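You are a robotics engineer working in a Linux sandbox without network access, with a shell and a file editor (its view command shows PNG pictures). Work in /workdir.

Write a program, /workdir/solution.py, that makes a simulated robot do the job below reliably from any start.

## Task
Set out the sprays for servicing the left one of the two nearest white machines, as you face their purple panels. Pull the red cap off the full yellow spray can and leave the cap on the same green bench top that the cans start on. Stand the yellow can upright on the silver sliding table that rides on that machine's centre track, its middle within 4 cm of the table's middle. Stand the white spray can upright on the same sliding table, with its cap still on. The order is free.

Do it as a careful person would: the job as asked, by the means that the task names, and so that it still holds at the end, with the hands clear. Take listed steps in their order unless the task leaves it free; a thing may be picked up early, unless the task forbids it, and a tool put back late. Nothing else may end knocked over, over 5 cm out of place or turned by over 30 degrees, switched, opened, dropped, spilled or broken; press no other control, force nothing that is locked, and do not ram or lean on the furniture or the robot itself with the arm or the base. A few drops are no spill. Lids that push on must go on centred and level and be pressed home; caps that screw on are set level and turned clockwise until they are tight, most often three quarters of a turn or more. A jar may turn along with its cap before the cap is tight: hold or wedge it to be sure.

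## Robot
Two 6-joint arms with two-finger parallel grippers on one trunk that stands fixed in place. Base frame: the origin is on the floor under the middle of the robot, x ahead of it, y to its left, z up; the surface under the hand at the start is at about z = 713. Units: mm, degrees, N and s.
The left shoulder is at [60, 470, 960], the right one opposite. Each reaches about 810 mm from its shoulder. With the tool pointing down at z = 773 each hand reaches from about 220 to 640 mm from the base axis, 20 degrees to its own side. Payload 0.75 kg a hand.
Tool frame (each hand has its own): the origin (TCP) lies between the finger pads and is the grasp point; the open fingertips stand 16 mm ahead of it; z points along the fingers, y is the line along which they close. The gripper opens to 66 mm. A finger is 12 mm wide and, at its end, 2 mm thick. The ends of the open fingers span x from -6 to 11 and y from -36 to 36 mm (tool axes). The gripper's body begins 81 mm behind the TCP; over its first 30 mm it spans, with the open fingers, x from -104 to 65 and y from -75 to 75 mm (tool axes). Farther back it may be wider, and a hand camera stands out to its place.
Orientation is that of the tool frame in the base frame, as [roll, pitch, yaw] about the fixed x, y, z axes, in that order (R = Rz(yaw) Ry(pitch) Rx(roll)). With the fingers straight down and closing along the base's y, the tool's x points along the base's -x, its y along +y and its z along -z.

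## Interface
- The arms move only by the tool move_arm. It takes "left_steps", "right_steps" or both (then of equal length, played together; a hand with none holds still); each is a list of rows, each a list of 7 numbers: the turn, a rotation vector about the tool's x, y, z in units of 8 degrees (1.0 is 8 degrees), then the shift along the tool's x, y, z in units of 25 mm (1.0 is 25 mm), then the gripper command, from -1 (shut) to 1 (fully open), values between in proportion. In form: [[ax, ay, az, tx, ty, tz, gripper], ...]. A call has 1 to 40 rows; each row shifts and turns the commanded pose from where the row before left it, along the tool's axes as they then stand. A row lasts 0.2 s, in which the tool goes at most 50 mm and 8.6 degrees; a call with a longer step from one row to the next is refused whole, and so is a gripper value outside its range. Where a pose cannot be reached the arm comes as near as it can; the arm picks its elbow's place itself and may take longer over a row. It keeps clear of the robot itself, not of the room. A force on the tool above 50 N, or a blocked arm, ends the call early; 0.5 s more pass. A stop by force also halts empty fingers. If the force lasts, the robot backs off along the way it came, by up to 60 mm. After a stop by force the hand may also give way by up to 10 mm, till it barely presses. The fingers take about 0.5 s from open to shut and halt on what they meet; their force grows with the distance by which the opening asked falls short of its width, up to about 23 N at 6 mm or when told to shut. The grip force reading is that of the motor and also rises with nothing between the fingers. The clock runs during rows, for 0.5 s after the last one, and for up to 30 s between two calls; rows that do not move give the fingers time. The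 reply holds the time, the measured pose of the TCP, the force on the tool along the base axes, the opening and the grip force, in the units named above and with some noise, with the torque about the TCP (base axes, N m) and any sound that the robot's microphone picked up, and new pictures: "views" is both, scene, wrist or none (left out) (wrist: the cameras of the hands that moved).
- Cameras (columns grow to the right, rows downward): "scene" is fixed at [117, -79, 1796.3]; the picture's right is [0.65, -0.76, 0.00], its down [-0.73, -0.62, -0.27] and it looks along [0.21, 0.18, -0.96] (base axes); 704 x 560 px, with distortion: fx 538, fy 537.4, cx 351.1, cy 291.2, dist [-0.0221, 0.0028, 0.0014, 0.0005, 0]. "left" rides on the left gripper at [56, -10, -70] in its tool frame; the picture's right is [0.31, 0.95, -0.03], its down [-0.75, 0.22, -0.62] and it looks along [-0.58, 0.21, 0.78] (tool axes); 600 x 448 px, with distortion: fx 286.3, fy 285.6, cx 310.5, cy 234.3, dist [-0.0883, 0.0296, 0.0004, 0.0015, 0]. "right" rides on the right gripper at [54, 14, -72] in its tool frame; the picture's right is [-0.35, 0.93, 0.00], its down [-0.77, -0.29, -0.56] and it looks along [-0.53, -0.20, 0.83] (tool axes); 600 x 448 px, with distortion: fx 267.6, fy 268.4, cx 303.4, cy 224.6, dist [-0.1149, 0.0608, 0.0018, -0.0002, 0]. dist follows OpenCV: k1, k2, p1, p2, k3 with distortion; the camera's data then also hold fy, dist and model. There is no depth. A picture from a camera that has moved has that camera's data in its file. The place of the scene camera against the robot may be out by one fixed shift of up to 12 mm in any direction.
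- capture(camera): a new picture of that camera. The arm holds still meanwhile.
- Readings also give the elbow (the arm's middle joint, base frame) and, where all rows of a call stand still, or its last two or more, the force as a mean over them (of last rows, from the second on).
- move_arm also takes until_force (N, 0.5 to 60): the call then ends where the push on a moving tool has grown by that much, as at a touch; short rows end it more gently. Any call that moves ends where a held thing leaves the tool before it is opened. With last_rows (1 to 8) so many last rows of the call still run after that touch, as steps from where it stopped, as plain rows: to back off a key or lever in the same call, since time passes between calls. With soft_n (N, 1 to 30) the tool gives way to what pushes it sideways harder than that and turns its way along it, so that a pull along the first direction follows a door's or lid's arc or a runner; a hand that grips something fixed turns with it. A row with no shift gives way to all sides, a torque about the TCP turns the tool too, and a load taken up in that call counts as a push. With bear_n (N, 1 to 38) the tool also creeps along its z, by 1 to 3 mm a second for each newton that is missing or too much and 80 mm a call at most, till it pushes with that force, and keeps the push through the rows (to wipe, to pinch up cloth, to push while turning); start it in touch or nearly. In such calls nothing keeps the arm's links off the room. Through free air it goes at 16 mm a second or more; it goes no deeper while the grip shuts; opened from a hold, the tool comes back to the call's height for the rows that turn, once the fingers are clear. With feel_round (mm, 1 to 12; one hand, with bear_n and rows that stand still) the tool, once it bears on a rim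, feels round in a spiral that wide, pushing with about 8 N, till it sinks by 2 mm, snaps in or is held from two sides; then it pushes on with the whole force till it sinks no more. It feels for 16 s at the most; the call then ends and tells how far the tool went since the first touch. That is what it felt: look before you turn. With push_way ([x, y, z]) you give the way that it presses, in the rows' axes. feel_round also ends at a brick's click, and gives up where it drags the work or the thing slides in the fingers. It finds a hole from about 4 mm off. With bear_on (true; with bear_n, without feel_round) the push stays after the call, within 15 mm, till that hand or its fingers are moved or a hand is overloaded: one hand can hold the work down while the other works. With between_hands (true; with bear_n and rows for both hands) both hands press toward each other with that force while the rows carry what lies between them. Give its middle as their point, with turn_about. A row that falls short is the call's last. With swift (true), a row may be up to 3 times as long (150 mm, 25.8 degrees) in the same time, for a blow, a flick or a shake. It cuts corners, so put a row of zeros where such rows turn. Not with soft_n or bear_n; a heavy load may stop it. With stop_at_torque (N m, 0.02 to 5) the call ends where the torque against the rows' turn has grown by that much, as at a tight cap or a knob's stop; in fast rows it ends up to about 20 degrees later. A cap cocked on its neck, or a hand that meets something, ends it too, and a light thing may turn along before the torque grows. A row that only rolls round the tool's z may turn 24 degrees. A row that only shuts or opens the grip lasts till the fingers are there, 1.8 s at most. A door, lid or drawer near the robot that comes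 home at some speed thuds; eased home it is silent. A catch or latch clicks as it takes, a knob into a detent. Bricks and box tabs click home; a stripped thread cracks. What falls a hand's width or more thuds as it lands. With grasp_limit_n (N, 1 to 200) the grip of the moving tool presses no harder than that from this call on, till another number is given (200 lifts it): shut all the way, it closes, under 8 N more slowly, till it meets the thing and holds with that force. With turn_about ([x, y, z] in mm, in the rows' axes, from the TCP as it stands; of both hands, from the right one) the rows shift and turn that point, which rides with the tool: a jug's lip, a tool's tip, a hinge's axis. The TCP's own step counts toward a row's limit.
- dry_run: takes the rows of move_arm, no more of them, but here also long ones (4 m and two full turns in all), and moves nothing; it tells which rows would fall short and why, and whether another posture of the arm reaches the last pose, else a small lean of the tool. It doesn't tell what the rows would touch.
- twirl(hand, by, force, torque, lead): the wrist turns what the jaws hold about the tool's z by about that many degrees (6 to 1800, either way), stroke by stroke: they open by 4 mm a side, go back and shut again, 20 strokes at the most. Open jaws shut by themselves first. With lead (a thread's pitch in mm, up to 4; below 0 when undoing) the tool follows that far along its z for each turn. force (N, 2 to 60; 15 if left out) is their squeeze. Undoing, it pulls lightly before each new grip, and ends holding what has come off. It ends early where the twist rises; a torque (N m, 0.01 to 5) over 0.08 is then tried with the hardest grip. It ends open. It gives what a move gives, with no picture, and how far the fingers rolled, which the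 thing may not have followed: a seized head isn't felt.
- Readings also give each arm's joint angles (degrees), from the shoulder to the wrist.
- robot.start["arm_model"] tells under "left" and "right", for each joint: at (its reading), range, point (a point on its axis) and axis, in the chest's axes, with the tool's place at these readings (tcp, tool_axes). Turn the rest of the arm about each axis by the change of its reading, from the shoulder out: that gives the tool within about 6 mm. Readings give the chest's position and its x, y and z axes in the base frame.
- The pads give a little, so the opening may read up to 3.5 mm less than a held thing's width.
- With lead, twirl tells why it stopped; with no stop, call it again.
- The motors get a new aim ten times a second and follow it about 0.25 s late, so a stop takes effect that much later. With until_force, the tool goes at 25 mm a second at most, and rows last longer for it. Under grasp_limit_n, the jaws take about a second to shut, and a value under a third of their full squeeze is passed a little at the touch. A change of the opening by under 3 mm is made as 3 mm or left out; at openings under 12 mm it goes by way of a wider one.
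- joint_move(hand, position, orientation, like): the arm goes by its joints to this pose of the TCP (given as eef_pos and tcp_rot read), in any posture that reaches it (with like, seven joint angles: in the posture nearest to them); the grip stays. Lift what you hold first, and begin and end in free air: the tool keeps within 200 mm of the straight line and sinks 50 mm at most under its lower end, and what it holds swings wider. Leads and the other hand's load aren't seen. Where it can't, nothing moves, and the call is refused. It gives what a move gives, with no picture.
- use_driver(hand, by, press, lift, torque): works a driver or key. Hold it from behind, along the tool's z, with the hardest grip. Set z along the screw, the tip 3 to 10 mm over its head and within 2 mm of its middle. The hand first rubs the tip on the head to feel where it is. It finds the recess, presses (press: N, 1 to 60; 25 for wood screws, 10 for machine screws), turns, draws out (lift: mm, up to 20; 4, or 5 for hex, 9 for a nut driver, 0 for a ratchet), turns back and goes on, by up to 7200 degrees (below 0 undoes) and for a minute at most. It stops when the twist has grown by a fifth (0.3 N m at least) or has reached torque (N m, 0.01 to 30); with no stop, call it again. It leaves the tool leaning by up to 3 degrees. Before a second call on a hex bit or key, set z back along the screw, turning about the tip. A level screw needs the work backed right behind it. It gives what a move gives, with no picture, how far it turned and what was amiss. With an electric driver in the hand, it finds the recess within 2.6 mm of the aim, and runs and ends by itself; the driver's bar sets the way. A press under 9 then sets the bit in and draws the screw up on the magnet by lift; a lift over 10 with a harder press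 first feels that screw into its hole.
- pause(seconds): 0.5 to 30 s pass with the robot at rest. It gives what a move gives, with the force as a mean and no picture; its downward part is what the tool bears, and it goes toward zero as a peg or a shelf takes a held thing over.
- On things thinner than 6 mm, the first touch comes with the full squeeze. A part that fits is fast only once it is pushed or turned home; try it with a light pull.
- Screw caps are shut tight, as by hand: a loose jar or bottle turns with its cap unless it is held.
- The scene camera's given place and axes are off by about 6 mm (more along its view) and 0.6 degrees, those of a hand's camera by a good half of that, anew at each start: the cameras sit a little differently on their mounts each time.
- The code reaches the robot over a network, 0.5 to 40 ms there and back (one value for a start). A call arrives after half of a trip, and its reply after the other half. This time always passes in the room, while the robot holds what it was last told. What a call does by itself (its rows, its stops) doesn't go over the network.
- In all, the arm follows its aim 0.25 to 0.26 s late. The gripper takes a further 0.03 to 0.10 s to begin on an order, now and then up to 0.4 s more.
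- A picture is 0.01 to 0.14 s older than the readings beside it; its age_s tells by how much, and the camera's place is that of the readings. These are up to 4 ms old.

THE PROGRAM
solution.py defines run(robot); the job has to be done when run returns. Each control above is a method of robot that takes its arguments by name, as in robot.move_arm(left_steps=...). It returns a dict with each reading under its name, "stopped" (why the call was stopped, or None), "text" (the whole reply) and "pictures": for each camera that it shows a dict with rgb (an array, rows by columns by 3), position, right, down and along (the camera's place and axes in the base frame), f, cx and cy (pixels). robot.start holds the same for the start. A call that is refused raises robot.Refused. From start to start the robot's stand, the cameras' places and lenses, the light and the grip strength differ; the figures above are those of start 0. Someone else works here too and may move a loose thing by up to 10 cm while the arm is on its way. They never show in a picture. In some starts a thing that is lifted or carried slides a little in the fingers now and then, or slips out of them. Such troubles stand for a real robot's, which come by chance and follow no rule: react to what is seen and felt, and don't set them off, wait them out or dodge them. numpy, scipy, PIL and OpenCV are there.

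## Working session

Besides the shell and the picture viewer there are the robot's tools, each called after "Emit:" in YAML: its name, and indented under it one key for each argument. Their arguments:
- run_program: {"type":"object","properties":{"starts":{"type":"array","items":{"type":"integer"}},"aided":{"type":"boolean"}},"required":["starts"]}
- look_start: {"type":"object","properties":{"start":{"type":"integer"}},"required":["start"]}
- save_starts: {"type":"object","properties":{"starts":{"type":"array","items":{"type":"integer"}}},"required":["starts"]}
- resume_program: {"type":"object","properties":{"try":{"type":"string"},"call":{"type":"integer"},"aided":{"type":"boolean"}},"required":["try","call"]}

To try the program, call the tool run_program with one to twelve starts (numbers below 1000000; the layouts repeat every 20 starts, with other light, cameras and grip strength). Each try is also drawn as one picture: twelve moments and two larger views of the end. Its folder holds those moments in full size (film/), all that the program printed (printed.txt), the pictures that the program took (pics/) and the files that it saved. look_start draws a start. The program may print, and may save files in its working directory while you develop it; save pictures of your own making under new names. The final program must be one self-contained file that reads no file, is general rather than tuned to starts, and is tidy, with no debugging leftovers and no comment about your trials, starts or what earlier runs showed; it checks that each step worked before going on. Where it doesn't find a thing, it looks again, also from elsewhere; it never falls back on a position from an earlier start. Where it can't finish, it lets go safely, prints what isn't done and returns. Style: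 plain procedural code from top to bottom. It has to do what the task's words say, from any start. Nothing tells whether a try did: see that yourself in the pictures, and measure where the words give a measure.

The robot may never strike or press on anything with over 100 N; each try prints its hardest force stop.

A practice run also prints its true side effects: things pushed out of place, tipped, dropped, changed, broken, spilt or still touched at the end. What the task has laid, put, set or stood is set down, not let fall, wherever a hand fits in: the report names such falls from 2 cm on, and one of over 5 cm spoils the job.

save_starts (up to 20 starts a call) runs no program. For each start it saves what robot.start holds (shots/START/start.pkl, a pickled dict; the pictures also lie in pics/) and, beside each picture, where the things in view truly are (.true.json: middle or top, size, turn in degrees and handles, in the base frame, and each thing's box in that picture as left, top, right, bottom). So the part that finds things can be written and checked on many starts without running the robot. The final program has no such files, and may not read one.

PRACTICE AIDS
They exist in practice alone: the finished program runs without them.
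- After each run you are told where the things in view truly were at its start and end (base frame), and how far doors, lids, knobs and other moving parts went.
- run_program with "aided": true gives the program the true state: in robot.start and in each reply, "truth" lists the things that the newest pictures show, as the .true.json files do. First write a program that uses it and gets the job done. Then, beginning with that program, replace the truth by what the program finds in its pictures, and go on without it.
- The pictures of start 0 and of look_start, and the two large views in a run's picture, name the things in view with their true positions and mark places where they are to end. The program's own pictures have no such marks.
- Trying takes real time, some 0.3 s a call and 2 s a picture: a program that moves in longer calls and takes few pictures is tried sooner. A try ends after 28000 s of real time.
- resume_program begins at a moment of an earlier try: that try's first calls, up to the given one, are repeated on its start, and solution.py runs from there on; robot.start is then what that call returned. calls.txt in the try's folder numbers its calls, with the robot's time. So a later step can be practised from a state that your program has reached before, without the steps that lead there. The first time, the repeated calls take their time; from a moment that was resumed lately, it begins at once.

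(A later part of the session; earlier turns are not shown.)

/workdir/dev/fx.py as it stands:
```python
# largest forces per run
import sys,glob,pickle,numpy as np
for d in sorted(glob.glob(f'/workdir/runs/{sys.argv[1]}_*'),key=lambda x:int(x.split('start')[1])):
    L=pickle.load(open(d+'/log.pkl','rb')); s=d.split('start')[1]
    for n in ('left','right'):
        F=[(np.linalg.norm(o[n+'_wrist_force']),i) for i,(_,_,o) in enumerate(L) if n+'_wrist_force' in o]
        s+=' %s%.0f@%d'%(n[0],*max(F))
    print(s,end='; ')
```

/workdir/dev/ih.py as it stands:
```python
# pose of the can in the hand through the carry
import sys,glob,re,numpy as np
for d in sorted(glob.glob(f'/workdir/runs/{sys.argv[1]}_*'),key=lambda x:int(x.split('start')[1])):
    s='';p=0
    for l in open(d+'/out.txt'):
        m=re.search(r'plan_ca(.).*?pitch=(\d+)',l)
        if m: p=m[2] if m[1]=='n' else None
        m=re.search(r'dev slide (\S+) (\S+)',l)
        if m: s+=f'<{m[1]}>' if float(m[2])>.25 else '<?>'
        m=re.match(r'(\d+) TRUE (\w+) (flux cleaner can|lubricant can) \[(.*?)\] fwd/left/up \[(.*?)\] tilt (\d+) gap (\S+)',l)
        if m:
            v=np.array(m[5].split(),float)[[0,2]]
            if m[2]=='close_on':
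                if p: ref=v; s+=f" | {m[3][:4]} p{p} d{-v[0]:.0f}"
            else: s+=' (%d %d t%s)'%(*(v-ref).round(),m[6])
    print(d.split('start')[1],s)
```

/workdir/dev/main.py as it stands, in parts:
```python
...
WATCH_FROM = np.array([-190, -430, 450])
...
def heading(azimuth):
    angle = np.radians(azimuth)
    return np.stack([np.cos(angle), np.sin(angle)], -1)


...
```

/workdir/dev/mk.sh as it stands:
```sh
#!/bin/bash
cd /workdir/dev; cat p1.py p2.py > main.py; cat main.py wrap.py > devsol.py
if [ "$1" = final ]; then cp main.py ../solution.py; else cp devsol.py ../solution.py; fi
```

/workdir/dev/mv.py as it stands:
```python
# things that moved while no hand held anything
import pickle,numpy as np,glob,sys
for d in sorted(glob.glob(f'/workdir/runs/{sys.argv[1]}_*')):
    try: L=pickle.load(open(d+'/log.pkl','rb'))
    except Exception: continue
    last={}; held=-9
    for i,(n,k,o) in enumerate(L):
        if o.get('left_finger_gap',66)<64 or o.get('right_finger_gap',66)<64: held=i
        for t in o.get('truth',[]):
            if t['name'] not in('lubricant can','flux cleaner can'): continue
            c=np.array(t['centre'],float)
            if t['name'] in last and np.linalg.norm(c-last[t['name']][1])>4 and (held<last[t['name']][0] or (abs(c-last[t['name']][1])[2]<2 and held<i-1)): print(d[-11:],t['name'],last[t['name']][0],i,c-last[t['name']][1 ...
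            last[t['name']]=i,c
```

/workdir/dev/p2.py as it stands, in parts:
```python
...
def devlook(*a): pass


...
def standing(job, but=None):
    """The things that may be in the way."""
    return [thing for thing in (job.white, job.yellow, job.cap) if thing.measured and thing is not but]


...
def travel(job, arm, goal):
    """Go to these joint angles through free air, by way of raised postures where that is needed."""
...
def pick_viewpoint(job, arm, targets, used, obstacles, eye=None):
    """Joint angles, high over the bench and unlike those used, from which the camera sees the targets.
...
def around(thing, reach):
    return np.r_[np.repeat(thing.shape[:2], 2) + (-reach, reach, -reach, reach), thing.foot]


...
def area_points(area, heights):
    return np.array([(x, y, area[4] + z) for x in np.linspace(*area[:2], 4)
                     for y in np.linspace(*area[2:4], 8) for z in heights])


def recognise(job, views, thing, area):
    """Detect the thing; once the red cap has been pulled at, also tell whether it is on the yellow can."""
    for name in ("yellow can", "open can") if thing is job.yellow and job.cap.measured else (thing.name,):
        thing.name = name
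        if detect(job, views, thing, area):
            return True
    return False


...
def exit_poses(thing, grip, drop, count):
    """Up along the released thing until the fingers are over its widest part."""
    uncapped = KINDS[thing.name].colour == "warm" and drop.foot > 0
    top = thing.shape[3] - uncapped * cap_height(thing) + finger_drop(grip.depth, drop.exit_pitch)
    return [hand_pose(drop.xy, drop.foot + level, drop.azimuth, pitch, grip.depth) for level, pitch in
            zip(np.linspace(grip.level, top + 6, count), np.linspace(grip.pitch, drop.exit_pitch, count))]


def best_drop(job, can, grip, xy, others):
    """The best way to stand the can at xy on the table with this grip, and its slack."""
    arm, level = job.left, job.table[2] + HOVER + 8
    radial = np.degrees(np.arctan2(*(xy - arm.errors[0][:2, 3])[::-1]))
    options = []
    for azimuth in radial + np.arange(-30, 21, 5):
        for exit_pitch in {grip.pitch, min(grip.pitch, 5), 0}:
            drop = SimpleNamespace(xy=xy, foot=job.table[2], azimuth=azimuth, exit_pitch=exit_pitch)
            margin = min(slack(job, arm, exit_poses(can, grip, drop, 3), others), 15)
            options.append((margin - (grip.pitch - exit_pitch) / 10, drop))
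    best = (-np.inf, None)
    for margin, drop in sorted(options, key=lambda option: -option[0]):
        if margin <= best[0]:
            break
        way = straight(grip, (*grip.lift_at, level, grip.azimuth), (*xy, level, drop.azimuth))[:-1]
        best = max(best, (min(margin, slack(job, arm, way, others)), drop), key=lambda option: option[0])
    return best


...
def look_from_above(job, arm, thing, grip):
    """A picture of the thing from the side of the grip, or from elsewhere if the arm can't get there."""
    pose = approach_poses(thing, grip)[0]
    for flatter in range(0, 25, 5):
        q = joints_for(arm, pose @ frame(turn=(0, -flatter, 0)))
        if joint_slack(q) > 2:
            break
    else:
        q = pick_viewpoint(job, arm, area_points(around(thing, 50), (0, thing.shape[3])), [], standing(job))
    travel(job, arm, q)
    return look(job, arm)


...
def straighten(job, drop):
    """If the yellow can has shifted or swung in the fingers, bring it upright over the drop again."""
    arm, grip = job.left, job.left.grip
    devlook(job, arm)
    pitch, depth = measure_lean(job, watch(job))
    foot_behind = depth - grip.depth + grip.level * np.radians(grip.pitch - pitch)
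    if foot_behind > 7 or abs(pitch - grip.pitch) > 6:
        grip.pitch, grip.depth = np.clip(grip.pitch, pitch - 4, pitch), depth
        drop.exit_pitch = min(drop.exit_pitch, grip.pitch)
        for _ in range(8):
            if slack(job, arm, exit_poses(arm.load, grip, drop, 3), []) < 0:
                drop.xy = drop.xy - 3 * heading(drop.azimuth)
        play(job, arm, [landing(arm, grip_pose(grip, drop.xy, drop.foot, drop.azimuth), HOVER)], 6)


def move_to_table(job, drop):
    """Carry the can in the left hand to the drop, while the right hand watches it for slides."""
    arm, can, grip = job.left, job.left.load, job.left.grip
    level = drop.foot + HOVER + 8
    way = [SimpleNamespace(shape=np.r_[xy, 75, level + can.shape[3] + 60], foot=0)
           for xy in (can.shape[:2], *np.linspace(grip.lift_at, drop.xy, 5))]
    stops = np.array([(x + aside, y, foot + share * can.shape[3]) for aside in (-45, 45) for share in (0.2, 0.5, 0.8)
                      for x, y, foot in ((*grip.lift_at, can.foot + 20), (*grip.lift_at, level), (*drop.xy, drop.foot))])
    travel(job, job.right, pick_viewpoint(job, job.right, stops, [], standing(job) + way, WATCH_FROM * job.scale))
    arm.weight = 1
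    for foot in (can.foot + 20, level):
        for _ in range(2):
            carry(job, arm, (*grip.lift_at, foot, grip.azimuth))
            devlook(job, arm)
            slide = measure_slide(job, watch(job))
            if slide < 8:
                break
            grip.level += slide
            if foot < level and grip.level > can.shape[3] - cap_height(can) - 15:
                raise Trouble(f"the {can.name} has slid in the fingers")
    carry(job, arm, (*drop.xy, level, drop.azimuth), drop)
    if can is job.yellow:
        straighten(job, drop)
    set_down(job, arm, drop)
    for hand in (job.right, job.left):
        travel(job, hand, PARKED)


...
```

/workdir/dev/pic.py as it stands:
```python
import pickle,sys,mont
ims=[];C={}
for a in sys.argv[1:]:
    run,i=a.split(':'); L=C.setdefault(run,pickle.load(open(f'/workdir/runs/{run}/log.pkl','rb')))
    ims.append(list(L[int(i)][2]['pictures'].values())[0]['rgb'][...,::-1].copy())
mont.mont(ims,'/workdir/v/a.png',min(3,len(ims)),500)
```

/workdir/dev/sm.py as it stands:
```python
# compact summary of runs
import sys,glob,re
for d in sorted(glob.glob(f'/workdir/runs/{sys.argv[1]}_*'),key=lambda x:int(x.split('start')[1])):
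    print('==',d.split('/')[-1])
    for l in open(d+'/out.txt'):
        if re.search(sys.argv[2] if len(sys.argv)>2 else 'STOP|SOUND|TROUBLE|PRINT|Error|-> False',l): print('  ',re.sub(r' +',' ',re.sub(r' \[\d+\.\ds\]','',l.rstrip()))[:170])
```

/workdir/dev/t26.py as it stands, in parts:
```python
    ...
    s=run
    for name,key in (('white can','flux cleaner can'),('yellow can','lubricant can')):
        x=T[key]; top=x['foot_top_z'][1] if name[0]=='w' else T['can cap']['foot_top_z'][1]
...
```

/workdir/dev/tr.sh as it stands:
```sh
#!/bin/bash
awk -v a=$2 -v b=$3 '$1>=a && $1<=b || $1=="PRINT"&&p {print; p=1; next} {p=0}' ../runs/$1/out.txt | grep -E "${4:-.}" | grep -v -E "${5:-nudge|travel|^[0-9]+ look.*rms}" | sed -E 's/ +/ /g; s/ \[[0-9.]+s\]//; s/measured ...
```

View /workdir/v/a.png

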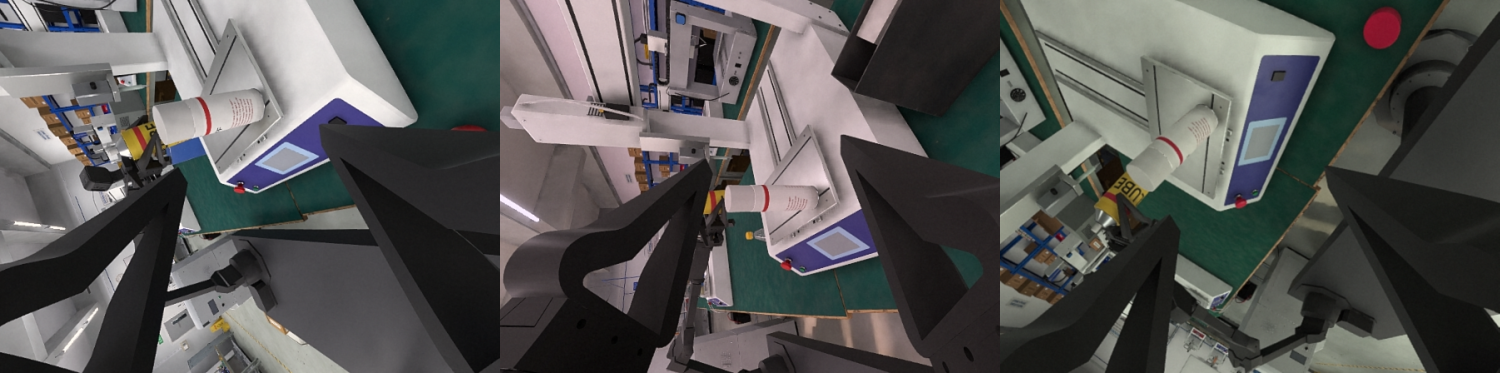

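```bash
cd /workdir/dev && for r in 64 66 67; do grep "TRUE.*flux" ../runs/021_start$r/out.txt | sed -E 's/ +/ /g; s/flux cleaner can//' | head -4; done; ./tr.sh 021_start67 58 75 'dev|set_fingers'; grep -m2 -E "detect.*True.*white" ../runs/021_start67/out.txt | tail -1; python pic.py 021_start67:58 021_start67:60 021_start64:58
```

```text
52 TRUE close_on  [-299.2 -9. 99. ] fwd/left/up [-23.5 3.6 -14. ] tilt 0 gap 52.2
55 TRUE devlook  [-301.2 -7. 116. ] fwd/left/up [-24.1 2.7 -14.2] tilt 1 gap 52.2
58 TRUE devlook  [-302. 1. 348.] fwd/left/up [-32.1 3.6 -21.7] tilt 3 gap 50.5
61 TRUE set_down  [ 32.1 153.4 330. ] fwd/left/up [-36.4 2.4 -33.4] tilt 2 gap 49.4
59 TRUE close_on  [-288.6 -17.9 93. ] fwd/left/up [-29.3 0.4 -9.5] tilt 0 gap 56.7
62 TRUE devlook  [-290.5 -18.1 112. ] fwd/left/up [-29.5 0.1 -9.4] tilt 0 gap 56.7
65 TRUE devlook  [-290. -13. 344.] fwd/left/up [-33.2 1.5 -13. ] tilt 2 gap 55.6
68 TRUE set_down  [-44.4 136.6 334. ] fwd/left/up [-36.1 1.4 -20.5] tilt 4 gap 54.6
52 TRUE close_on  [-267.6 -15.7 82. ] fwd/left/up [-15.6 -1. -1. ] tilt 0 gap 49.0
55 TRUE devlook  [-265.4 -17.6 107. ] fwd/left/up [-15.5 -0.4 -1.5] tilt 1 gap 49.0
58 TRUE devlook  [-264.9 -10.5 326. ] fwd/left/up [-21.9 0.9 -5.1] tilt 4 gap 47.9
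61 TRUE set_down  [ -64.4 -111.8 317. ] fwd/left/up [-27.3 2.4 -8.5] tilt 7 gap 46.9
58 TRUE devlook flux cleaner can [-264.9 -10.5 326. ] fwd/left/up [-21.9 0.9 -5.1] tilt 4 gap 47.9
58 TRUE devlook can cap [-267.2 -6.7 396. ] fwd/left/up [-26.2 -0.3 64.9] tilt 4 gap 47.9
59 dev slide -2 0.90
62 dev 43.51 -0.40 (-4.30 5.30 1.30)
63 dev 39.05 -0.46 (-4.50 4.00 0.90)
64 dev 32.09 -0.46 (-10.70 9.60 -0.10)
65 dev 30.07 -0.33 (-2.50 4.10 1.30)
66 dev 21.88 -0.47 (-14.30 12.30 -1.30)
67 dev 16.27 -0.47 (-10.80 9.10 0.70)
68 dev 12.01 -0.44 (-10.00 10.00 0.50)
69 dev 7.01 -0.46 (-12.30 10.90 -1.60)
70 dev 3.12 -0.39 (-8.20 8.50 1.40)
71 dev 2.80 -0.08 (-15.10 13.50 1.70)
72 dev 2.66 0.31 (-11.40 11.00 4.10)
73 dev 0.92 0.41 (-14.80 13.70 3.90)
75 set_fingers ( left 0.52) -> 49.80 q[-44 42 61 -70 30 77] F[10.7, -8.7, -2.9] gap 49.8
31 detect  -> True {name=white can shape=[-264.8  -15.8   27.9  173.9] foot=0.00 measured=True seen=True} [0.0s]Traceback (most recent call last):
  File "/workdir/dev/pic.py", line 5, in <module>
    ims.append(list(L[int(i)][2]['pictures'].values())[0]['rgb'][...,::-1].copy())
               ~~~~~~~~~~~~~~~~~~~~~~~~~~~~~~~~~~~~~~~^^^
IndexError: list index out of range
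```

View /workdir/v/a.png

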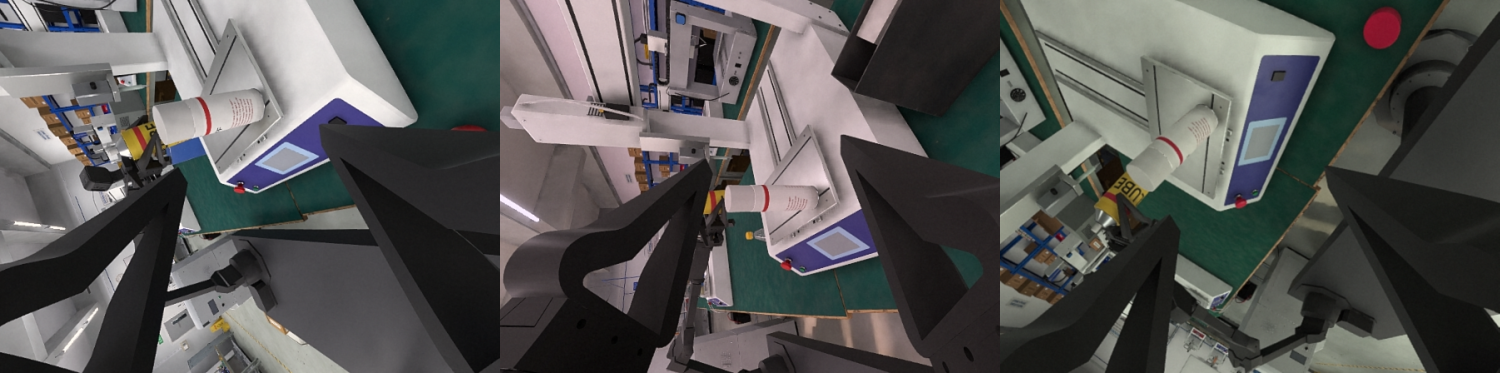

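```bash
cd /workdir/dev && python - <<'E'
s=open('p2.py').read()
def rep(old,new):
    global s
    assert s.count(old)==1,(s.count(old),old)
    s=s.replace(old,new)
rep('''    arm, grip = job.left, job.left.grip
    devlook(job, arm)
''','''    arm, can, grip = job.left, job.left.load, job.left.grip
    eye = np.r_[drop.xy + 380 * heading(drop.azimuth - 110), WATCH_FROM[2] * job.scale]
    targets = column_points(drop.xy, drop.foot, drop.foot + can.shape[3])
    travel(job, job.right, pick_viewpoint(job, job.right, targets, [], standing(job), eye))
    devlook(job, arm)
''')
rep("exit_poses(arm.load, grip, drop, 3)","exit_poses(can, grip, drop, 3)")
rep('''    stops = np.array([(x + aside, y, foot + share * can.shape[3]) for aside in (-45, 45) for share in (0.2, 0.5, 0.8)
                      for x, y, foot in ((*grip.lift_at, can.foot + 20), (*grip.lift_at, level), (*drop.xy, drop.foot))])
    travel(job, job.right, pick_viewpoint(job, job.right, stops,''','''    targets = column_points(grip.lift_at, can.foot + can.shape[3] / 2, level + can.shape[3])
    travel(job, job.right, pick_viewpoint(job, job.right, targets,''')
rep('''def recognise(''','''def column_points(xy, low, high):
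    return np.array([(*(xy + 45 * heading(angle)), z)
                     for angle in range(0, 360, 90) for z in np.linspace(low, high, 8)])


def recognise(''')
rep("q = pick_viewpoint(job, arm, area_points(around(thing, 50), (0, thing.shape[3])), [], standing(job))",
"""targets = column_points(thing.shape[:2], thing.foot, thing.foot + thing.shape[3])
        q = pick_viewpoint(job, arm, targets, [], standing(job))""")
open('p2.py','w').write(s)
E
./mk.sh; python -m pyflakes main.py 2>&1 | head
```

```text
python3.13: No module named pyflakes
```

Emit:
run_program:
  starts: [72,73,74,75,76,77,78,79,90,96]
  aided: true

```text
start 72: the program ran to its end; ended at 325 s after 212 calls; force stops 0; side effects: none; picture: runs/022_start72/film.png
truly, at the start (base frame, mm): lubricant can middle [288.0, -89.0, 818.0], turned -65.0 degrees; first finished robot table middle [571.0, 67.0, 888.0], slid to 0.0 (shut 0.0, open 272.0); flux cleaner can middle [311.0, 72.0, 795.0], turned -169.0 degrees; can cap middle [288.0, -89.0, 915.0], turned -65.0 degrees; can cap middle [311.0, 72.0, 868.0], turned -169.0 degrees; first finished robot emergency stop middle [414.0, 264.0, 841.0], slid to 0.0 (shut 0.0, open 8.0); first finished robot start button middle [393.0, 265.0, 786.0], slid to -0.0 (shut 0.0, open 4.0)
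truly, at the end (base frame, mm): lubricant can middle [579.0, 66.0, 1006.0], turned -41.0 degrees; first finished robot table middle [571.0, 67.0, 888.0], slid to 0.0 (shut 0.0, open 272.0); flux cleaner can middle [516.0, -55.0, 982.0], turned -161.0 degrees; second finished robot emergency stop middle [367.0, -635.0, 841.0], slid to 0.0 (shut 0.0, open 8.0)
truly, parts that move: first finished robot table slides from 0 (shut) to 272 (open) mm: 0 at the start, 0 to 0 on the way, 0 at the end; first finished robot emergency stop slides from 0 (shut) to 8 (open) mm: 0 at the start, 0 to 0 on the way, 0 at the end; first finished robot start button slides from 0 (shut) to 4 (open) mm: -0 at the start, -0 to -0 on the way, -0 at the end; second finished robot emergency stop slides from 0 (shut) to 8 (open) mm: 0 at the start, 0 to 0 on the way, 0 at the end; first finished robot tool slide slides from 0 (shut) to 66 (open) mm: 0 at the start, 0 to 0 on the way, 0 at the end
Done: both cans stand on the table, the cap on the bench.

start 73: the program ran to its end; ended at 316 s after 215 calls; force stops 0; side effects: none; picture: runs/022_start73/film.png
truly, at the start (base frame, mm): lubricant can middle [339.0, -26.0, 941.0], turned -80.0 degrees; first finished robot table middle [653.0, 187.0, 1026.0], slid to 0.0 (shut 0.0, open 313.0); flux cleaner can middle [351.0, 146.0, 915.0], turned -176.0 degrees; first finished robot emergency stop middle [455.0, 400.0, 972.0], slid to 0.0 (shut 0.0, open 9.0); first finished robot start button middle [430.0, 399.0, 908.0], slid to -0.0 (shut 0.0, open 4.0); second finished robot emergency stop middle [481.0, -637.0, 972.0], slid to 0.0 (shut 0.0, open 9.0); second finished robot start button middle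 [456.0, -638.0, 908.0], slid to -0.0 (shut 0.0, open 4.0); can cap middle [351.0, 146.0, 996.0], turned -176.0 degrees
truly, at the end (base frame, mm): lubricant can middle [637.0, 197.0, 1157.0], turned -8.0 degrees; first finished robot table middle [653.0, 187.0, 1026.0], slid to 0.0 (shut 0.0, open 313.0); flux cleaner can middle [682.0, 331.0, 1131.0], turned -157.0 degrees; first finished robot emergency stop middle [455.0, 400.0, 972.0], slid to 0.0 (shut 0.0, open 9.0); first finished robot start button middle [430.0, 399.0, 908.0], slid to -0.0 (shut 0.0, open 4.0); second finished robot emergency stop middle [481.0, -637.0, 972.0], slid to 0.0 (shut 0.0, open 9.0); second finished robot start button middle [456.0, -638.0, 908.0], slid to -0.0 (shut 0.0, open 4.0); can cap middle [682.0, 331.0, 1212.0], turned -157.0 degrees
truly, parts that move: first finished robot table slides from 0 (shut) to 313 (open) mm: 0 at the start, 0 to 0 on the way, 0 at the end; first finished robot emergency stop slides from 0 (shut) to 9 (open) mm: 0 at the start, 0 to 0 on the way, 0 at the end; first finished robot start button slides from 0 (shut) to 4 (open) mm: -0 at the start, -0 to -0 on the way, -0 at the end; second finished robot emergency stop slides from 0 (shut) to 9 (open) mm: 0 at the start, 0 to 0 on the way, 0 at the end; second finished robot start button slides from 0 (shut) to 4 (open) mm: -0 at the start, -0 to -0 on the way, -0 at the end; first finished robot tool slide slides from 0 (shut) to 76 (open) mm: 0 at the start, 0 to 0 on the way, 0 at the end
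Done: both cans stand on the table, the cap on the bench.

start 74: the program ran to its end; ended at 316 s after 207 calls; force stops 0; side effects: none; picture: runs/022_start74/film.png
truly, at the start (base frame, mm): lubricant can middle [354.0, -87.0, 894.0], turned -89.0 degrees; first finished robot table middle [666.0, 86.0, 978.0], slid to 0.0 (shut 0.0, open 301.0); flux cleaner can middle [382.0, 82.0, 869.0], turned -172.0 degrees; second finished robot emergency stop middle [416.0, -683.0, 926.0], slid to 0.0 (shut 0.0, open 8.0); first finished robot emergency stop middle [500.0, 310.0, 926.0], slid to 0.0 (shut 0.0, open 8.0); second finished robot start button middle [392.0, -682.0, 865.0], slid to -0.0 (shut 0.0, open 4.0); first finished robot start button middle [476.0, 311.0, 865.0], slid to -0.0 (shut 0.0, open 4.0); can cap middle [354.0, -87.0, 994.0], turned -89.0 degrees; can cap middle [382.0, 82.0, 945.0], turned -172.0 degrees
truly, at the end (base frame, mm): lubricant can middle [661.0, 86.0, 1101.0], turned -19.0 degrees; first finished robot table middle [666.0, 86.0, 978.0], slid to 0.0 (shut 0.0, open 301.0); flux cleaner can middle [661.0, 220.0, 1077.0], turned -151.0 degrees; second finished robot emergency stop middle [416.0, -683.0, 926.0], slid to 0.0 (shut 0.0, open 8.0); first finished robot emergency stop middle [500.0, 310.0, 926.0], slid to 0.0 (shut 0.0, open 8.0); second finished robot start button middle [392.0, -682.0, 865.0], slid to -0.0 (shut 0.0, open 4.0)
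truly, parts that move: first finished robot table slides from 0 (shut) to 301 (open) mm: 0 at the start, 0 to 0 on the way, 0 at the end; second finished robot emergency stop slides from 0 (shut) to 8 (open) mm: 0 at the start, 0 to 0 on the way, 0 at the end; first finished robot emergency stop slides from 0 (shut) to 8 (open) mm: 0 at the start, 0 to 0 on the way, 0 at the end; second finished robot start button slides from 0 (shut) to 4 (open) mm: -0 at the start, -0 to -0 on the way, -0 at the end; first finished robot start button slides from 0 (shut) to 4 (open) mm: -0 at the start, -0 to -0 on the way, -0 at the end; first finished robot tool slide slides from 0 (shut) to 73 (open) mm: 0 at the start, 0 to 0 on the way, 0 at the end
Done: both cans stand on the table, the cap on the bench.

start 75: the program ran to its end; ended at 328 s after 213 calls; force stops 0; side effects: none; picture: runs/022_start75/film.png
truly, at the start (base frame, mm): lubricant can middle [328.0, -143.0, 827.0], turned -83.0 degrees; first finished robot table middle [614.0, 12.0, 896.0], slid to 0.0 (shut 0.0, open 274.0); flux cleaner can middle [349.0, 15.0, 803.0], turned 159.0 degrees; can cap middle [328.0, -143.0, 927.0], turned -83.0 degrees; can cap middle [349.0, 15.0, 878.0], turned 159.0 degrees; first finished robot emergency stop middle [471.0, 222.0, 848.0], slid to 0.0 (shut 0.0, open 8.0); first finished robot start button middle [449.0, 224.0, 793.0], slid to -0.0 (shut 0.0, open 4.0)
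truly, at the end (base frame, mm): lubricant can middle [603.0, 22.0, 1016.0], turned -56.0 degrees; first finished robot table middle [614.0, 12.0, 896.0], slid to 0.0 (shut 0.0, open 274.0); flux cleaner can middle [548.0, -77.0, 992.0], turned 178.0 degrees; second finished robot emergency stop middle [356.0, -678.0, 848.0], slid to 0.0 (shut 0.0, open 8.0)
truly, parts that move: first finished robot table slides from 0 (shut) to 274 (open) mm: 0 at the start, 0 to 0 on the way, 0 at the end; first finished robot emergency stop slides from 0 (shut) to 8 (open) mm: 0 at the start, 0 to 0 on the way, 0 at the end; first finished robot start button slides from 0 (shut) to 4 (open) mm: -0 at the start, -0 to -0 on the way, -0 at the end; second finished robot emergency stop slides from 0 (shut) to 8 (open) mm: 0 at the start, 0 to 0 on the way, 0 at the end; first finished robot tool slide slides from 0 (shut) to 66 (open) mm: 0 at the start, 0 to 0 on the way, 0 at the end; second finished robot start button slides from 0 (shut) to 4 (open) mm: -0 at the start, -0 to -0 on the way, -0 at the end
Done: both cans stand on the table, the cap on the bench.

start 76: the program ran to its end; ended at 326 s after 217 calls; force stops 0; side effects: none; picture: runs/022_start76/film.png
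truly, at the start (base frame, mm): lubricant can middle [295.0, -169.0, 906.0], turned -87.0 degrees; first finished robot table middle [614.0, 31.0, 990.0], slid to 0.0 (shut 0.0, open 306.0); flux cleaner can middle [316.0, 13.0, 881.0], turned -167.0 degrees; can cap middle [295.0, -169.0, 1011.0], turned -87.0 degrees; first finished robot emergency stop middle [433.0, 250.0, 937.0], slid to 0.0 (shut 0.0, open 8.0); first finished robot start button middle [409.0, 250.0, 875.0], slid to -0.0 (shut 0.0, open 4.0); second finished robot emergency stop middle [398.0, -764.0, 937.0], slid to 0.0 (shut 0.0, open 8.0); second finished robot start button middle [374.0, -764.0, 875.0], slid to -0.0 (shut 0.0, open 4.0); iron heater unit middle [608.0, -393.0, 872.0], turned 4.0 degrees
truly, at the end (base frame, mm): lubricant can middle [606.0, 27.0, 1118.0], turned -23.0 degrees; first finished robot table middle [614.0, 31.0, 990.0], slid to 0.0 (shut 0.0, open 306.0); flux cleaner can middle [607.0, 172.0, 1092.0], turned -143.0 degrees; first finished robot emergency stop middle [433.0, 250.0, 937.0], slid to 0.0 (shut 0.0, open 8.0); second finished robot emergency stop middle [398.0, -764.0, 937.0], slid to 0.0 (shut 0.0, open 8.0); first finished robot start button middle [409.0, 250.0, 875.0], slid to -0.0 (shut 0.0, open 4.0); can cap middle [607.0, 172.0, 1171.0], turned -143.0 degrees; can cap middle [311.0, -300.0, 811.0], turned -87.0 degrees
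truly, parts that move: first finished robot table slides from 0 (shut) to 306 (open) mm: 0 at the start, 0 to 0 on the way, 0 at the end; first finished robot emergency stop slides from 0 (shut) to 8 (open) mm: 0 at the start, 0 to 0 on the way, 0 at the end; first finished robot start button slides from 0 (shut) to 4 (open) mm: -0 at the start, -0 to -0 on the way, -0 at the end; second finished robot emergency stop slides from 0 (shut) to 8 (open) mm: 0 at the start, 0 to 0 on the way, 0 at the end; second finished robot start button slides from 0 (shut) to 4 (open) mm: -0 at the start, -0 to -0 on the way, -0 at the end; first finished robot tool slide slides from 0 (shut) to 74 (open) mm: 0 at the start, 0 to 0 on the way, 0 at the end
Done: both cans stand on the table, the cap on the bench.

start 77: the program ran to its end; ended at 324 s after 213 calls; force stops 0; side effects: none; picture: runs/022_start77/film.png
truly, at the start (base frame, mm): lubricant can middle [311.0, -133.0, 815.0], turned -67.0 degrees; first finished robot table middle [595.0, 49.0, 887.0], slid to 0.0 (shut 0.0, open 273.0); flux cleaner can middle [330.0, 41.0, 792.0], turned 161.0 degrees; can cap middle [311.0, -133.0, 911.0], turned -67.0 degrees; can cap middle [330.0, 41.0, 864.0], turned 161.0 degrees; first finished robot emergency stop middle [438.0, 248.0, 839.0], slid to 0.0 (shut 0.0, open 8.0); first finished robot start button middle [416.0, 248.0, 784.0], slid to -0.0 (shut 0.0, open 4.0)
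truly, at the end (base frame, mm): lubricant can middle [602.0, 49.0, 1004.0], turned -43.0 degrees; first finished robot table middle [595.0, 49.0, 887.0], slid to 0.0 (shut 0.0, open 273.0); flux cleaner can middle [536.0, -70.0, 980.0], turned 174.0 degrees; second finished robot emergency stop middle [390.0, -655.0, 839.0], slid to 0.0 (shut 0.0, open 8.0)
truly, parts that move: first finished robot table slides from 0 (shut) to 273 (open) mm: 0 at the start, 0 to 0 on the way, 0 at the end; first finished robot emergency stop slides from 0 (shut) to 8 (open) mm: 0 at the start, 0 to 0 on the way, 0 at the end; first finished robot start button slides from 0 (shut) to 4 (open) mm: -0 at the start, -0 to -0 on the way, -0 at the end; second finished robot emergency stop slides from 0 (shut) to 8 (open) mm: 0 at the start, 0 to 0 on the way, 0 at the end; first finished robot tool slide slides from 0 (shut) to 66 (open) mm: 0 at the start, 0 to 0 on the way, 0 at the end
Done: both cans stand on the table, the cap on the bench.

start 78: the program ran to its end; ended at 336 s after 240 calls; force stops 0; side effects: none; picture: runs/022_start78/film.png
truly, at the start (base frame, mm): lubricant can middle [298.0, -133.0, 936.0], turned -68.0 degrees; first finished robot table middle [612.0, 59.0, 1015.0], slid to 0.0 (shut 0.0, open 313.0); flux cleaner can middle [315.0, 51.0, 908.0], turned -176.0 degrees; first finished robot emergency stop middle [427.0, 282.0, 961.0], slid to 0.0 (shut 0.0, open 9.0); first finished robot start button middle [402.0, 282.0, 898.0], slid to -0.0 (shut 0.0, open 4.0); can cap middle [298.0, -133.0, 1048.0], turned -68.0 degrees; second finished robot emergency stop middle [395.0, -753.0, 961.0], slid to 0.0 (shut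 0.0, open 9.0); second finished robot start button middle [370.0, -752.0, 898.0], slid to -0.0 (shut 0.0, open 4.0); waste glue jar middle [636.0, 472.0, 890.0], turned -95.0 degrees; can cap middle [315.0, 51.0, 993.0], turned -176.0 degrees
truly, at the end (base frame, mm): lubricant can middle [597.0, 74.0, 1151.0], turned 0.0 degrees; first finished robot table middle [612.0, 59.0, 1015.0], slid to 0.0 (shut 0.0, open 313.0); flux cleaner can middle [629.0, 197.0, 1124.0], turned -147.0 degrees; first finished robot emergency stop middle [427.0, 282.0, 961.0], slid to 0.0 (shut 0.0, open 9.0); first finished robot start button middle [402.0, 282.0, 898.0], slid to -0.0 (shut 0.0, open 4.0); second finished robot emergency stop middle [395.0, -753.0, 961.0], slid to 0.0 (shut 0.0, open 9.0); can cap middle [629.0, 197.0, 1208.0], turned -147.0 degrees; can cap middle [304.0, -261.0, 834.0], turned -72.0 degrees; second finished robot start button middle [370.0, -752.0, 898.0], slid to -0.0 (shut 0.0, open 4.0)
truly, parts that move: first finished robot table slides from 0 (shut) to 313 (open) mm: 0 at the start, 0 to 0 on the way, 0 at the end; first finished robot emergency stop slides from 0 (shut) to 9 (open) mm: 0 at the start, 0 to 0 on the way, 0 at the end; first finished robot start button slides from 0 (shut) to 4 (open) mm: -0 at the start, -0 to -0 on the way, -0 at the end; second finished robot emergency stop slides from 0 (shut) to 9 (open) mm: 0 at the start, 0 to 0 on the way, 0 at the end; second finished robot start button slides from 0 (shut) to 4 (open) mm: -0 at the start, -0 to -0 on the way, -0 at the end; first finished robot tool slide slides from 0 (shut) to 75 (open) mm: 0 at the start, 0 to 0 on the way, 0 at the end
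Done: both cans stand on the table, the cap on the bench.

start 79: the program ran to its end; ended at 342 s after 209 calls; force stops 0; side effects: none; picture: runs/022_start79/film.png
truly, at the start (base frame, mm): lubricant can middle [305.0, -124.0, 835.0], turned -78.0 degrees; first finished robot table middle [590.0, 55.0, 901.0], slid to 0.0 (shut 0.0, open 279.0); flux cleaner can middle [313.0, 44.0, 810.0], turned 159.0 degrees; can cap middle [305.0, -124.0, 940.0], turned -78.0 degrees; can cap middle [313.0, 44.0, 889.0], turned 159.0 degrees; first finished robot emergency stop middle [428.0, 257.0, 853.0], slid to 0.0 (shut 0.0, open 8.0); first finished robot start button middle [406.0, 258.0, 796.0], slid to -0.0 (shut 0.0, open 4.0)
truly, at the end (base frame, mm): lubricant can middle [591.0, 62.0, 1028.0], turned -41.0 degrees; first finished robot table middle [590.0, 55.0, 901.0], slid to 0.0 (shut 0.0, open 279.0); flux cleaner can middle [529.0, -71.0, 1002.0], turned -179.0 degrees; second finished robot emergency stop middle [382.0, -666.0, 853.0], slid to 0.0 (shut 0.0, open 8.0)
truly, parts that move: first finished robot table slides from 0 (shut) to 279 (open) mm: 0 at the start, 0 to 0 on the way, 0 at the end; first finished robot emergency stop slides from 0 (shut) to 8 (open) mm: 0 at the start, 0 to 0 on the way, 0 at the end; first finished robot start button slides from 0 (shut) to 4 (open) mm: -0 at the start, -0 to -0 on the way, -0 at the end; second finished robot emergency stop slides from 0 (shut) to 8 (open) mm: 0 at the start, 0 to 0 on the way, 0 at the end; first finished robot tool slide slides from 0 (shut) to 67 (open) mm: 0 at the start, 0 to 0 on the way, 0 at the end; second finished robot start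 button slides from 0 (shut) to 4 (open) mm: -0 at the start, -0 to -0 on the way, -0 at the end
Done: both cans stand on the table, the cap on the bench.

start 90: the program ran to its end; ended at 343 s after 214 calls; force stops 0; side effects: none; picture: runs/022_start90/film.png
truly, at the start (base frame, mm): lubricant can middle [309.0, -197.0, 795.0], turned -63.0 degrees; first finished robot table middle [585.0, -51.0, 864.0], slid to 0.0 (shut 0.0, open 268.0); flux cleaner can middle [321.0, -27.0, 772.0], turned 172.0 degrees; can cap middle [309.0, -197.0, 890.0], turned -63.0 degrees; can cap middle [321.0, -27.0, 843.0], turned 172.0 degrees; first finished robot emergency stop middle [447.0, 155.0, 817.0], slid to 0.0 (shut 0.0, open 7.0); first finished robot start button middle [426.0, 158.0, 763.0], slid to -0.0 (shut 0.0, open 4.0)
truly, at the end (base frame, mm): lubricant can middle [587.0, -51.0, 980.0], turned -42.0 degrees; first finished robot table middle [585.0, -51.0, 864.0], slid to 0.0 (shut 0.0, open 268.0); flux cleaner can middle [521.0, -139.0, 956.0], turned -170.0 degrees; can cap middle [521.0, -139.0, 1028.0], turned -170.0 degrees
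truly, parts that move: first finished robot table slides from 0 (shut) to 268 (open) mm: 0 at the start, 0 to 0 on the way, 0 at the end; first finished robot emergency stop slides from 0 (shut) to 7 (open) mm: 0 at the start, 0 to 0 on the way, 0 at the end; first finished robot start button slides from 0 (shut) to 4 (open) mm: -0 at the start, -0 to -0 on the way, -0 at the end; first finished robot tool slide slides from 0 (shut) to 65 (open) mm: 0 at the start, 0 to 0 on the way, 0 at the end; second finished robot emergency stop slides from 0 (shut) to 7 (open) mm: 0 at the start, 0 to 0 on the way, 0 at the end; second finished robot start button slides from 0 (shut) to 4 (open) mm: -0 at the start, -0 to -0 on the way, -0 at the end
Done: both cans stand on the table, the cap on the bench.

start 96: the program ran to its end; ended at 333 s after 212 calls; force stops 0; side effects: none; picture: runs/022_start96/film.png
truly, at the start (base frame, mm): lubricant can middle [295.0, -169.0, 906.0], turned -87.0 degrees; first finished robot table middle [614.0, 31.0, 990.0], slid to 0.0 (shut 0.0, open 306.0); flux cleaner can middle [316.0, 13.0, 881.0], turned -167.0 degrees; can cap middle [295.0, -169.0, 1011.0], turned -87.0 degrees; first finished robot emergency stop middle [433.0, 250.0, 937.0], slid to 0.0 (shut 0.0, open 8.0); first finished robot start button middle [409.0, 250.0, 875.0], slid to -0.0 (shut 0.0, open 4.0); second finished robot emergency stop middle [398.0, -764.0, 937.0], slid to 0.0 (shut 0.0, open 8.0); second finished robot start button middle [374.0, -764.0, 875.0], slid to -0.0 (shut 0.0, open 4.0); iron heater unit middle [608.0, -393.0, 872.0], turned 4.0 degrees
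truly, at the end (base frame, mm): lubricant can middle [604.0, 40.0, 1118.0], turned -24.0 degrees; first finished robot table middle [614.0, 31.0, 990.0], slid to 0.0 (shut 0.0, open 306.0); flux cleaner can middle [617.0, 170.0, 1092.0], turned -144.0 degrees; first finished robot emergency stop middle [433.0, 250.0, 937.0], slid to 0.0 (shut 0.0, open 8.0); second finished robot emergency stop middle [398.0, -764.0, 937.0], slid to 0.0 (shut 0.0, open 8.0); first finished robot start button middle [409.0, 250.0, 875.0], slid to -0.0 (shut 0.0, open 4.0); can cap middle [309.0, -308.0, 811.0], turned -86.0 degrees; can cap middle [617.0, 170.0, 1171.0], turned -144.0 degrees
truly, parts that move: first finished robot table slides from 0 (shut) to 306 (open) mm: 0 at the start, 0 to 0 on the way, 0 at the end; first finished robot emergency stop slides from 0 (shut) to 8 (open) mm: 0 at the start, 0 to 0 on the way, 0 at the end; first finished robot start button slides from 0 (shut) to 4 (open) mm: -0 at the start, -0 to -0 on the way, -0 at the end; second finished robot emergency stop slides from 0 (shut) to 8 (open) mm: 0 at the start, 0 to 0 on the way, 0 at the end; second finished robot start button slides from 0 (shut) to 4 (open) mm: -0 at the start, -0 to -0 on the way, -0 at the end; first finished robot tool slide slides from 0 (shut) to 74 (open) mm: 0 at the start, 0 to 0 on the way, 0 at the end
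Done: both cans stand on the table, the cap on the bench.
```

```bash
cd /workdir/dev && python ih.py 022; python sm.py 022 'STOP|SOUND \d+ [^p]|TROUBLE|Error|(line_up|close_on|lower).*-> False|dev lean|False \{name=(white|red|open)' | tr '\n' ' ' | sed 's/== /\n/g'; python mv.py 022; echo; python fx.py 022
```

```text
72  | flux p23 d16 (-1 0 t0)<-4> (0 0 t1)<-4> (0 0 t3) | lubr p13 d17 (0 1 t0)<-3> (1 0 t1)<-2> (2 0 t4) (2 0 t4)
73  | flux p8 d18 (0 0 t1)<-8> (1 1 t2)<-7> (3 -1 t3) | lubr p13 d18 (0 1 t1)<-4> (0 0 t1)<-4> (4 -1 t5) (4 -1 t5)
74  | flux p13 d17 (0 0 t1)<-5> (1 -1 t2)<-5> (2 -1 t4) | lubr p13 d15 (0 0 t1)<-2> (1 -1 t2)<-4> (4 -1 t4) (4 -1 t4)
75  | flux p18 d15 (0 0 t0)<-2> (0 -1 t1)<-2> (-5 -4 t5) | lubr p8 d14 (-4 -1 t2)<-6> (-7 -3 t4)<-2> (-11 -6 t9) (-11 -6 t9)
76  | flux p8 d28 (0 0 t1)<-2> (0 -1 t2)<-4> (-8 -8 t4) | lubr p8 d29 (24 -25 t23)<21> (25 -24 t22)<0> (25 -24 t23)<-4> (24 -28 t21) (12 -16 t11)
77  | flux p23 d18 (0 -1 t1)<-4> (2 0 t1)<-4> (1 -1 t3) | lubr p13 d19 (0 2 t1)<-5> (1 1 t2)<-5> (1 0 t4) (1 0 t4)
78  | flux p8 d28 (1 1 t0)<-3> (2 0 t1)<-5> (2 -2 t3) | lubr p13 d26 (0 0 t1)<-1> (0 0 t2)<-3> (-1 -4 t4) (-1 -4 t4)
79  | flux p18 d18 (-1 0 t0)<-4> (0 0 t1)<-4> (1 -2 t3) | lubr p13 d16 (-4 -2 t2)<-5> (-2 -3 t3)<-1> (-1 -4 t5) (-1 -4 t5)
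90  | flux p8 d19 (0 -1 t1)<-3> (0 -1 t1)<-3> (1 -2 t3) | lubr p18 d18 (0 0 t1)<-2> (0 -1 t1)<-1> (2 -2 t4) (2 -2 t4)
96  | flux p8 d26 (0 -1 t1)<-9> (0 -2 t2)<-9> (2 -4 t3) | lubr p13 d25 (1 -1 t2)<0> (0 -2 t2)<-3> (3 -4 t3) (3 -4 t3)

022_start72    172 dev lean [0. 0. 1.] 0.86 
022_start73    171 dev lean [ 0. 0. -1.] 0.86 
022_start74    169 dev lean [ 0. 0. -2.] 0.82 
022_start75    173 dev lean [ 0. 5. 13.] 0.89 
022_start76    175 dev lean [ 0. 16. -1.] 0.84 
022_start77    172 dev lean [0. 0. 4.] 0.86 
022_start78    197 dev lean [0. 1. 3.] 0.83 
022_start79    173 dev lean [0. 5. 8.] 0.85 
022_start90    173 dev lean [ 0. -1. 0.] 0.83 
022_start96    88 detect -> False {name=white can shape=[ 0.8 138.2 31. 196.3] foot=215.52 measured=True seen=False}    172 dev lean [ 0. 1. -1.] 0.90 
72 l29@61 r30@147; 73 l27@169 r23@123; 74 l26@172 r23@144; 75 l27@78 r32@148; 76 l36@200 r34@147; 77 l28@79 r31@147; 78 l34@194 r28@172; 79 l27@82 r33@148; 90 l32@195 r32@148; 96 l31@181 r27@147; 
```

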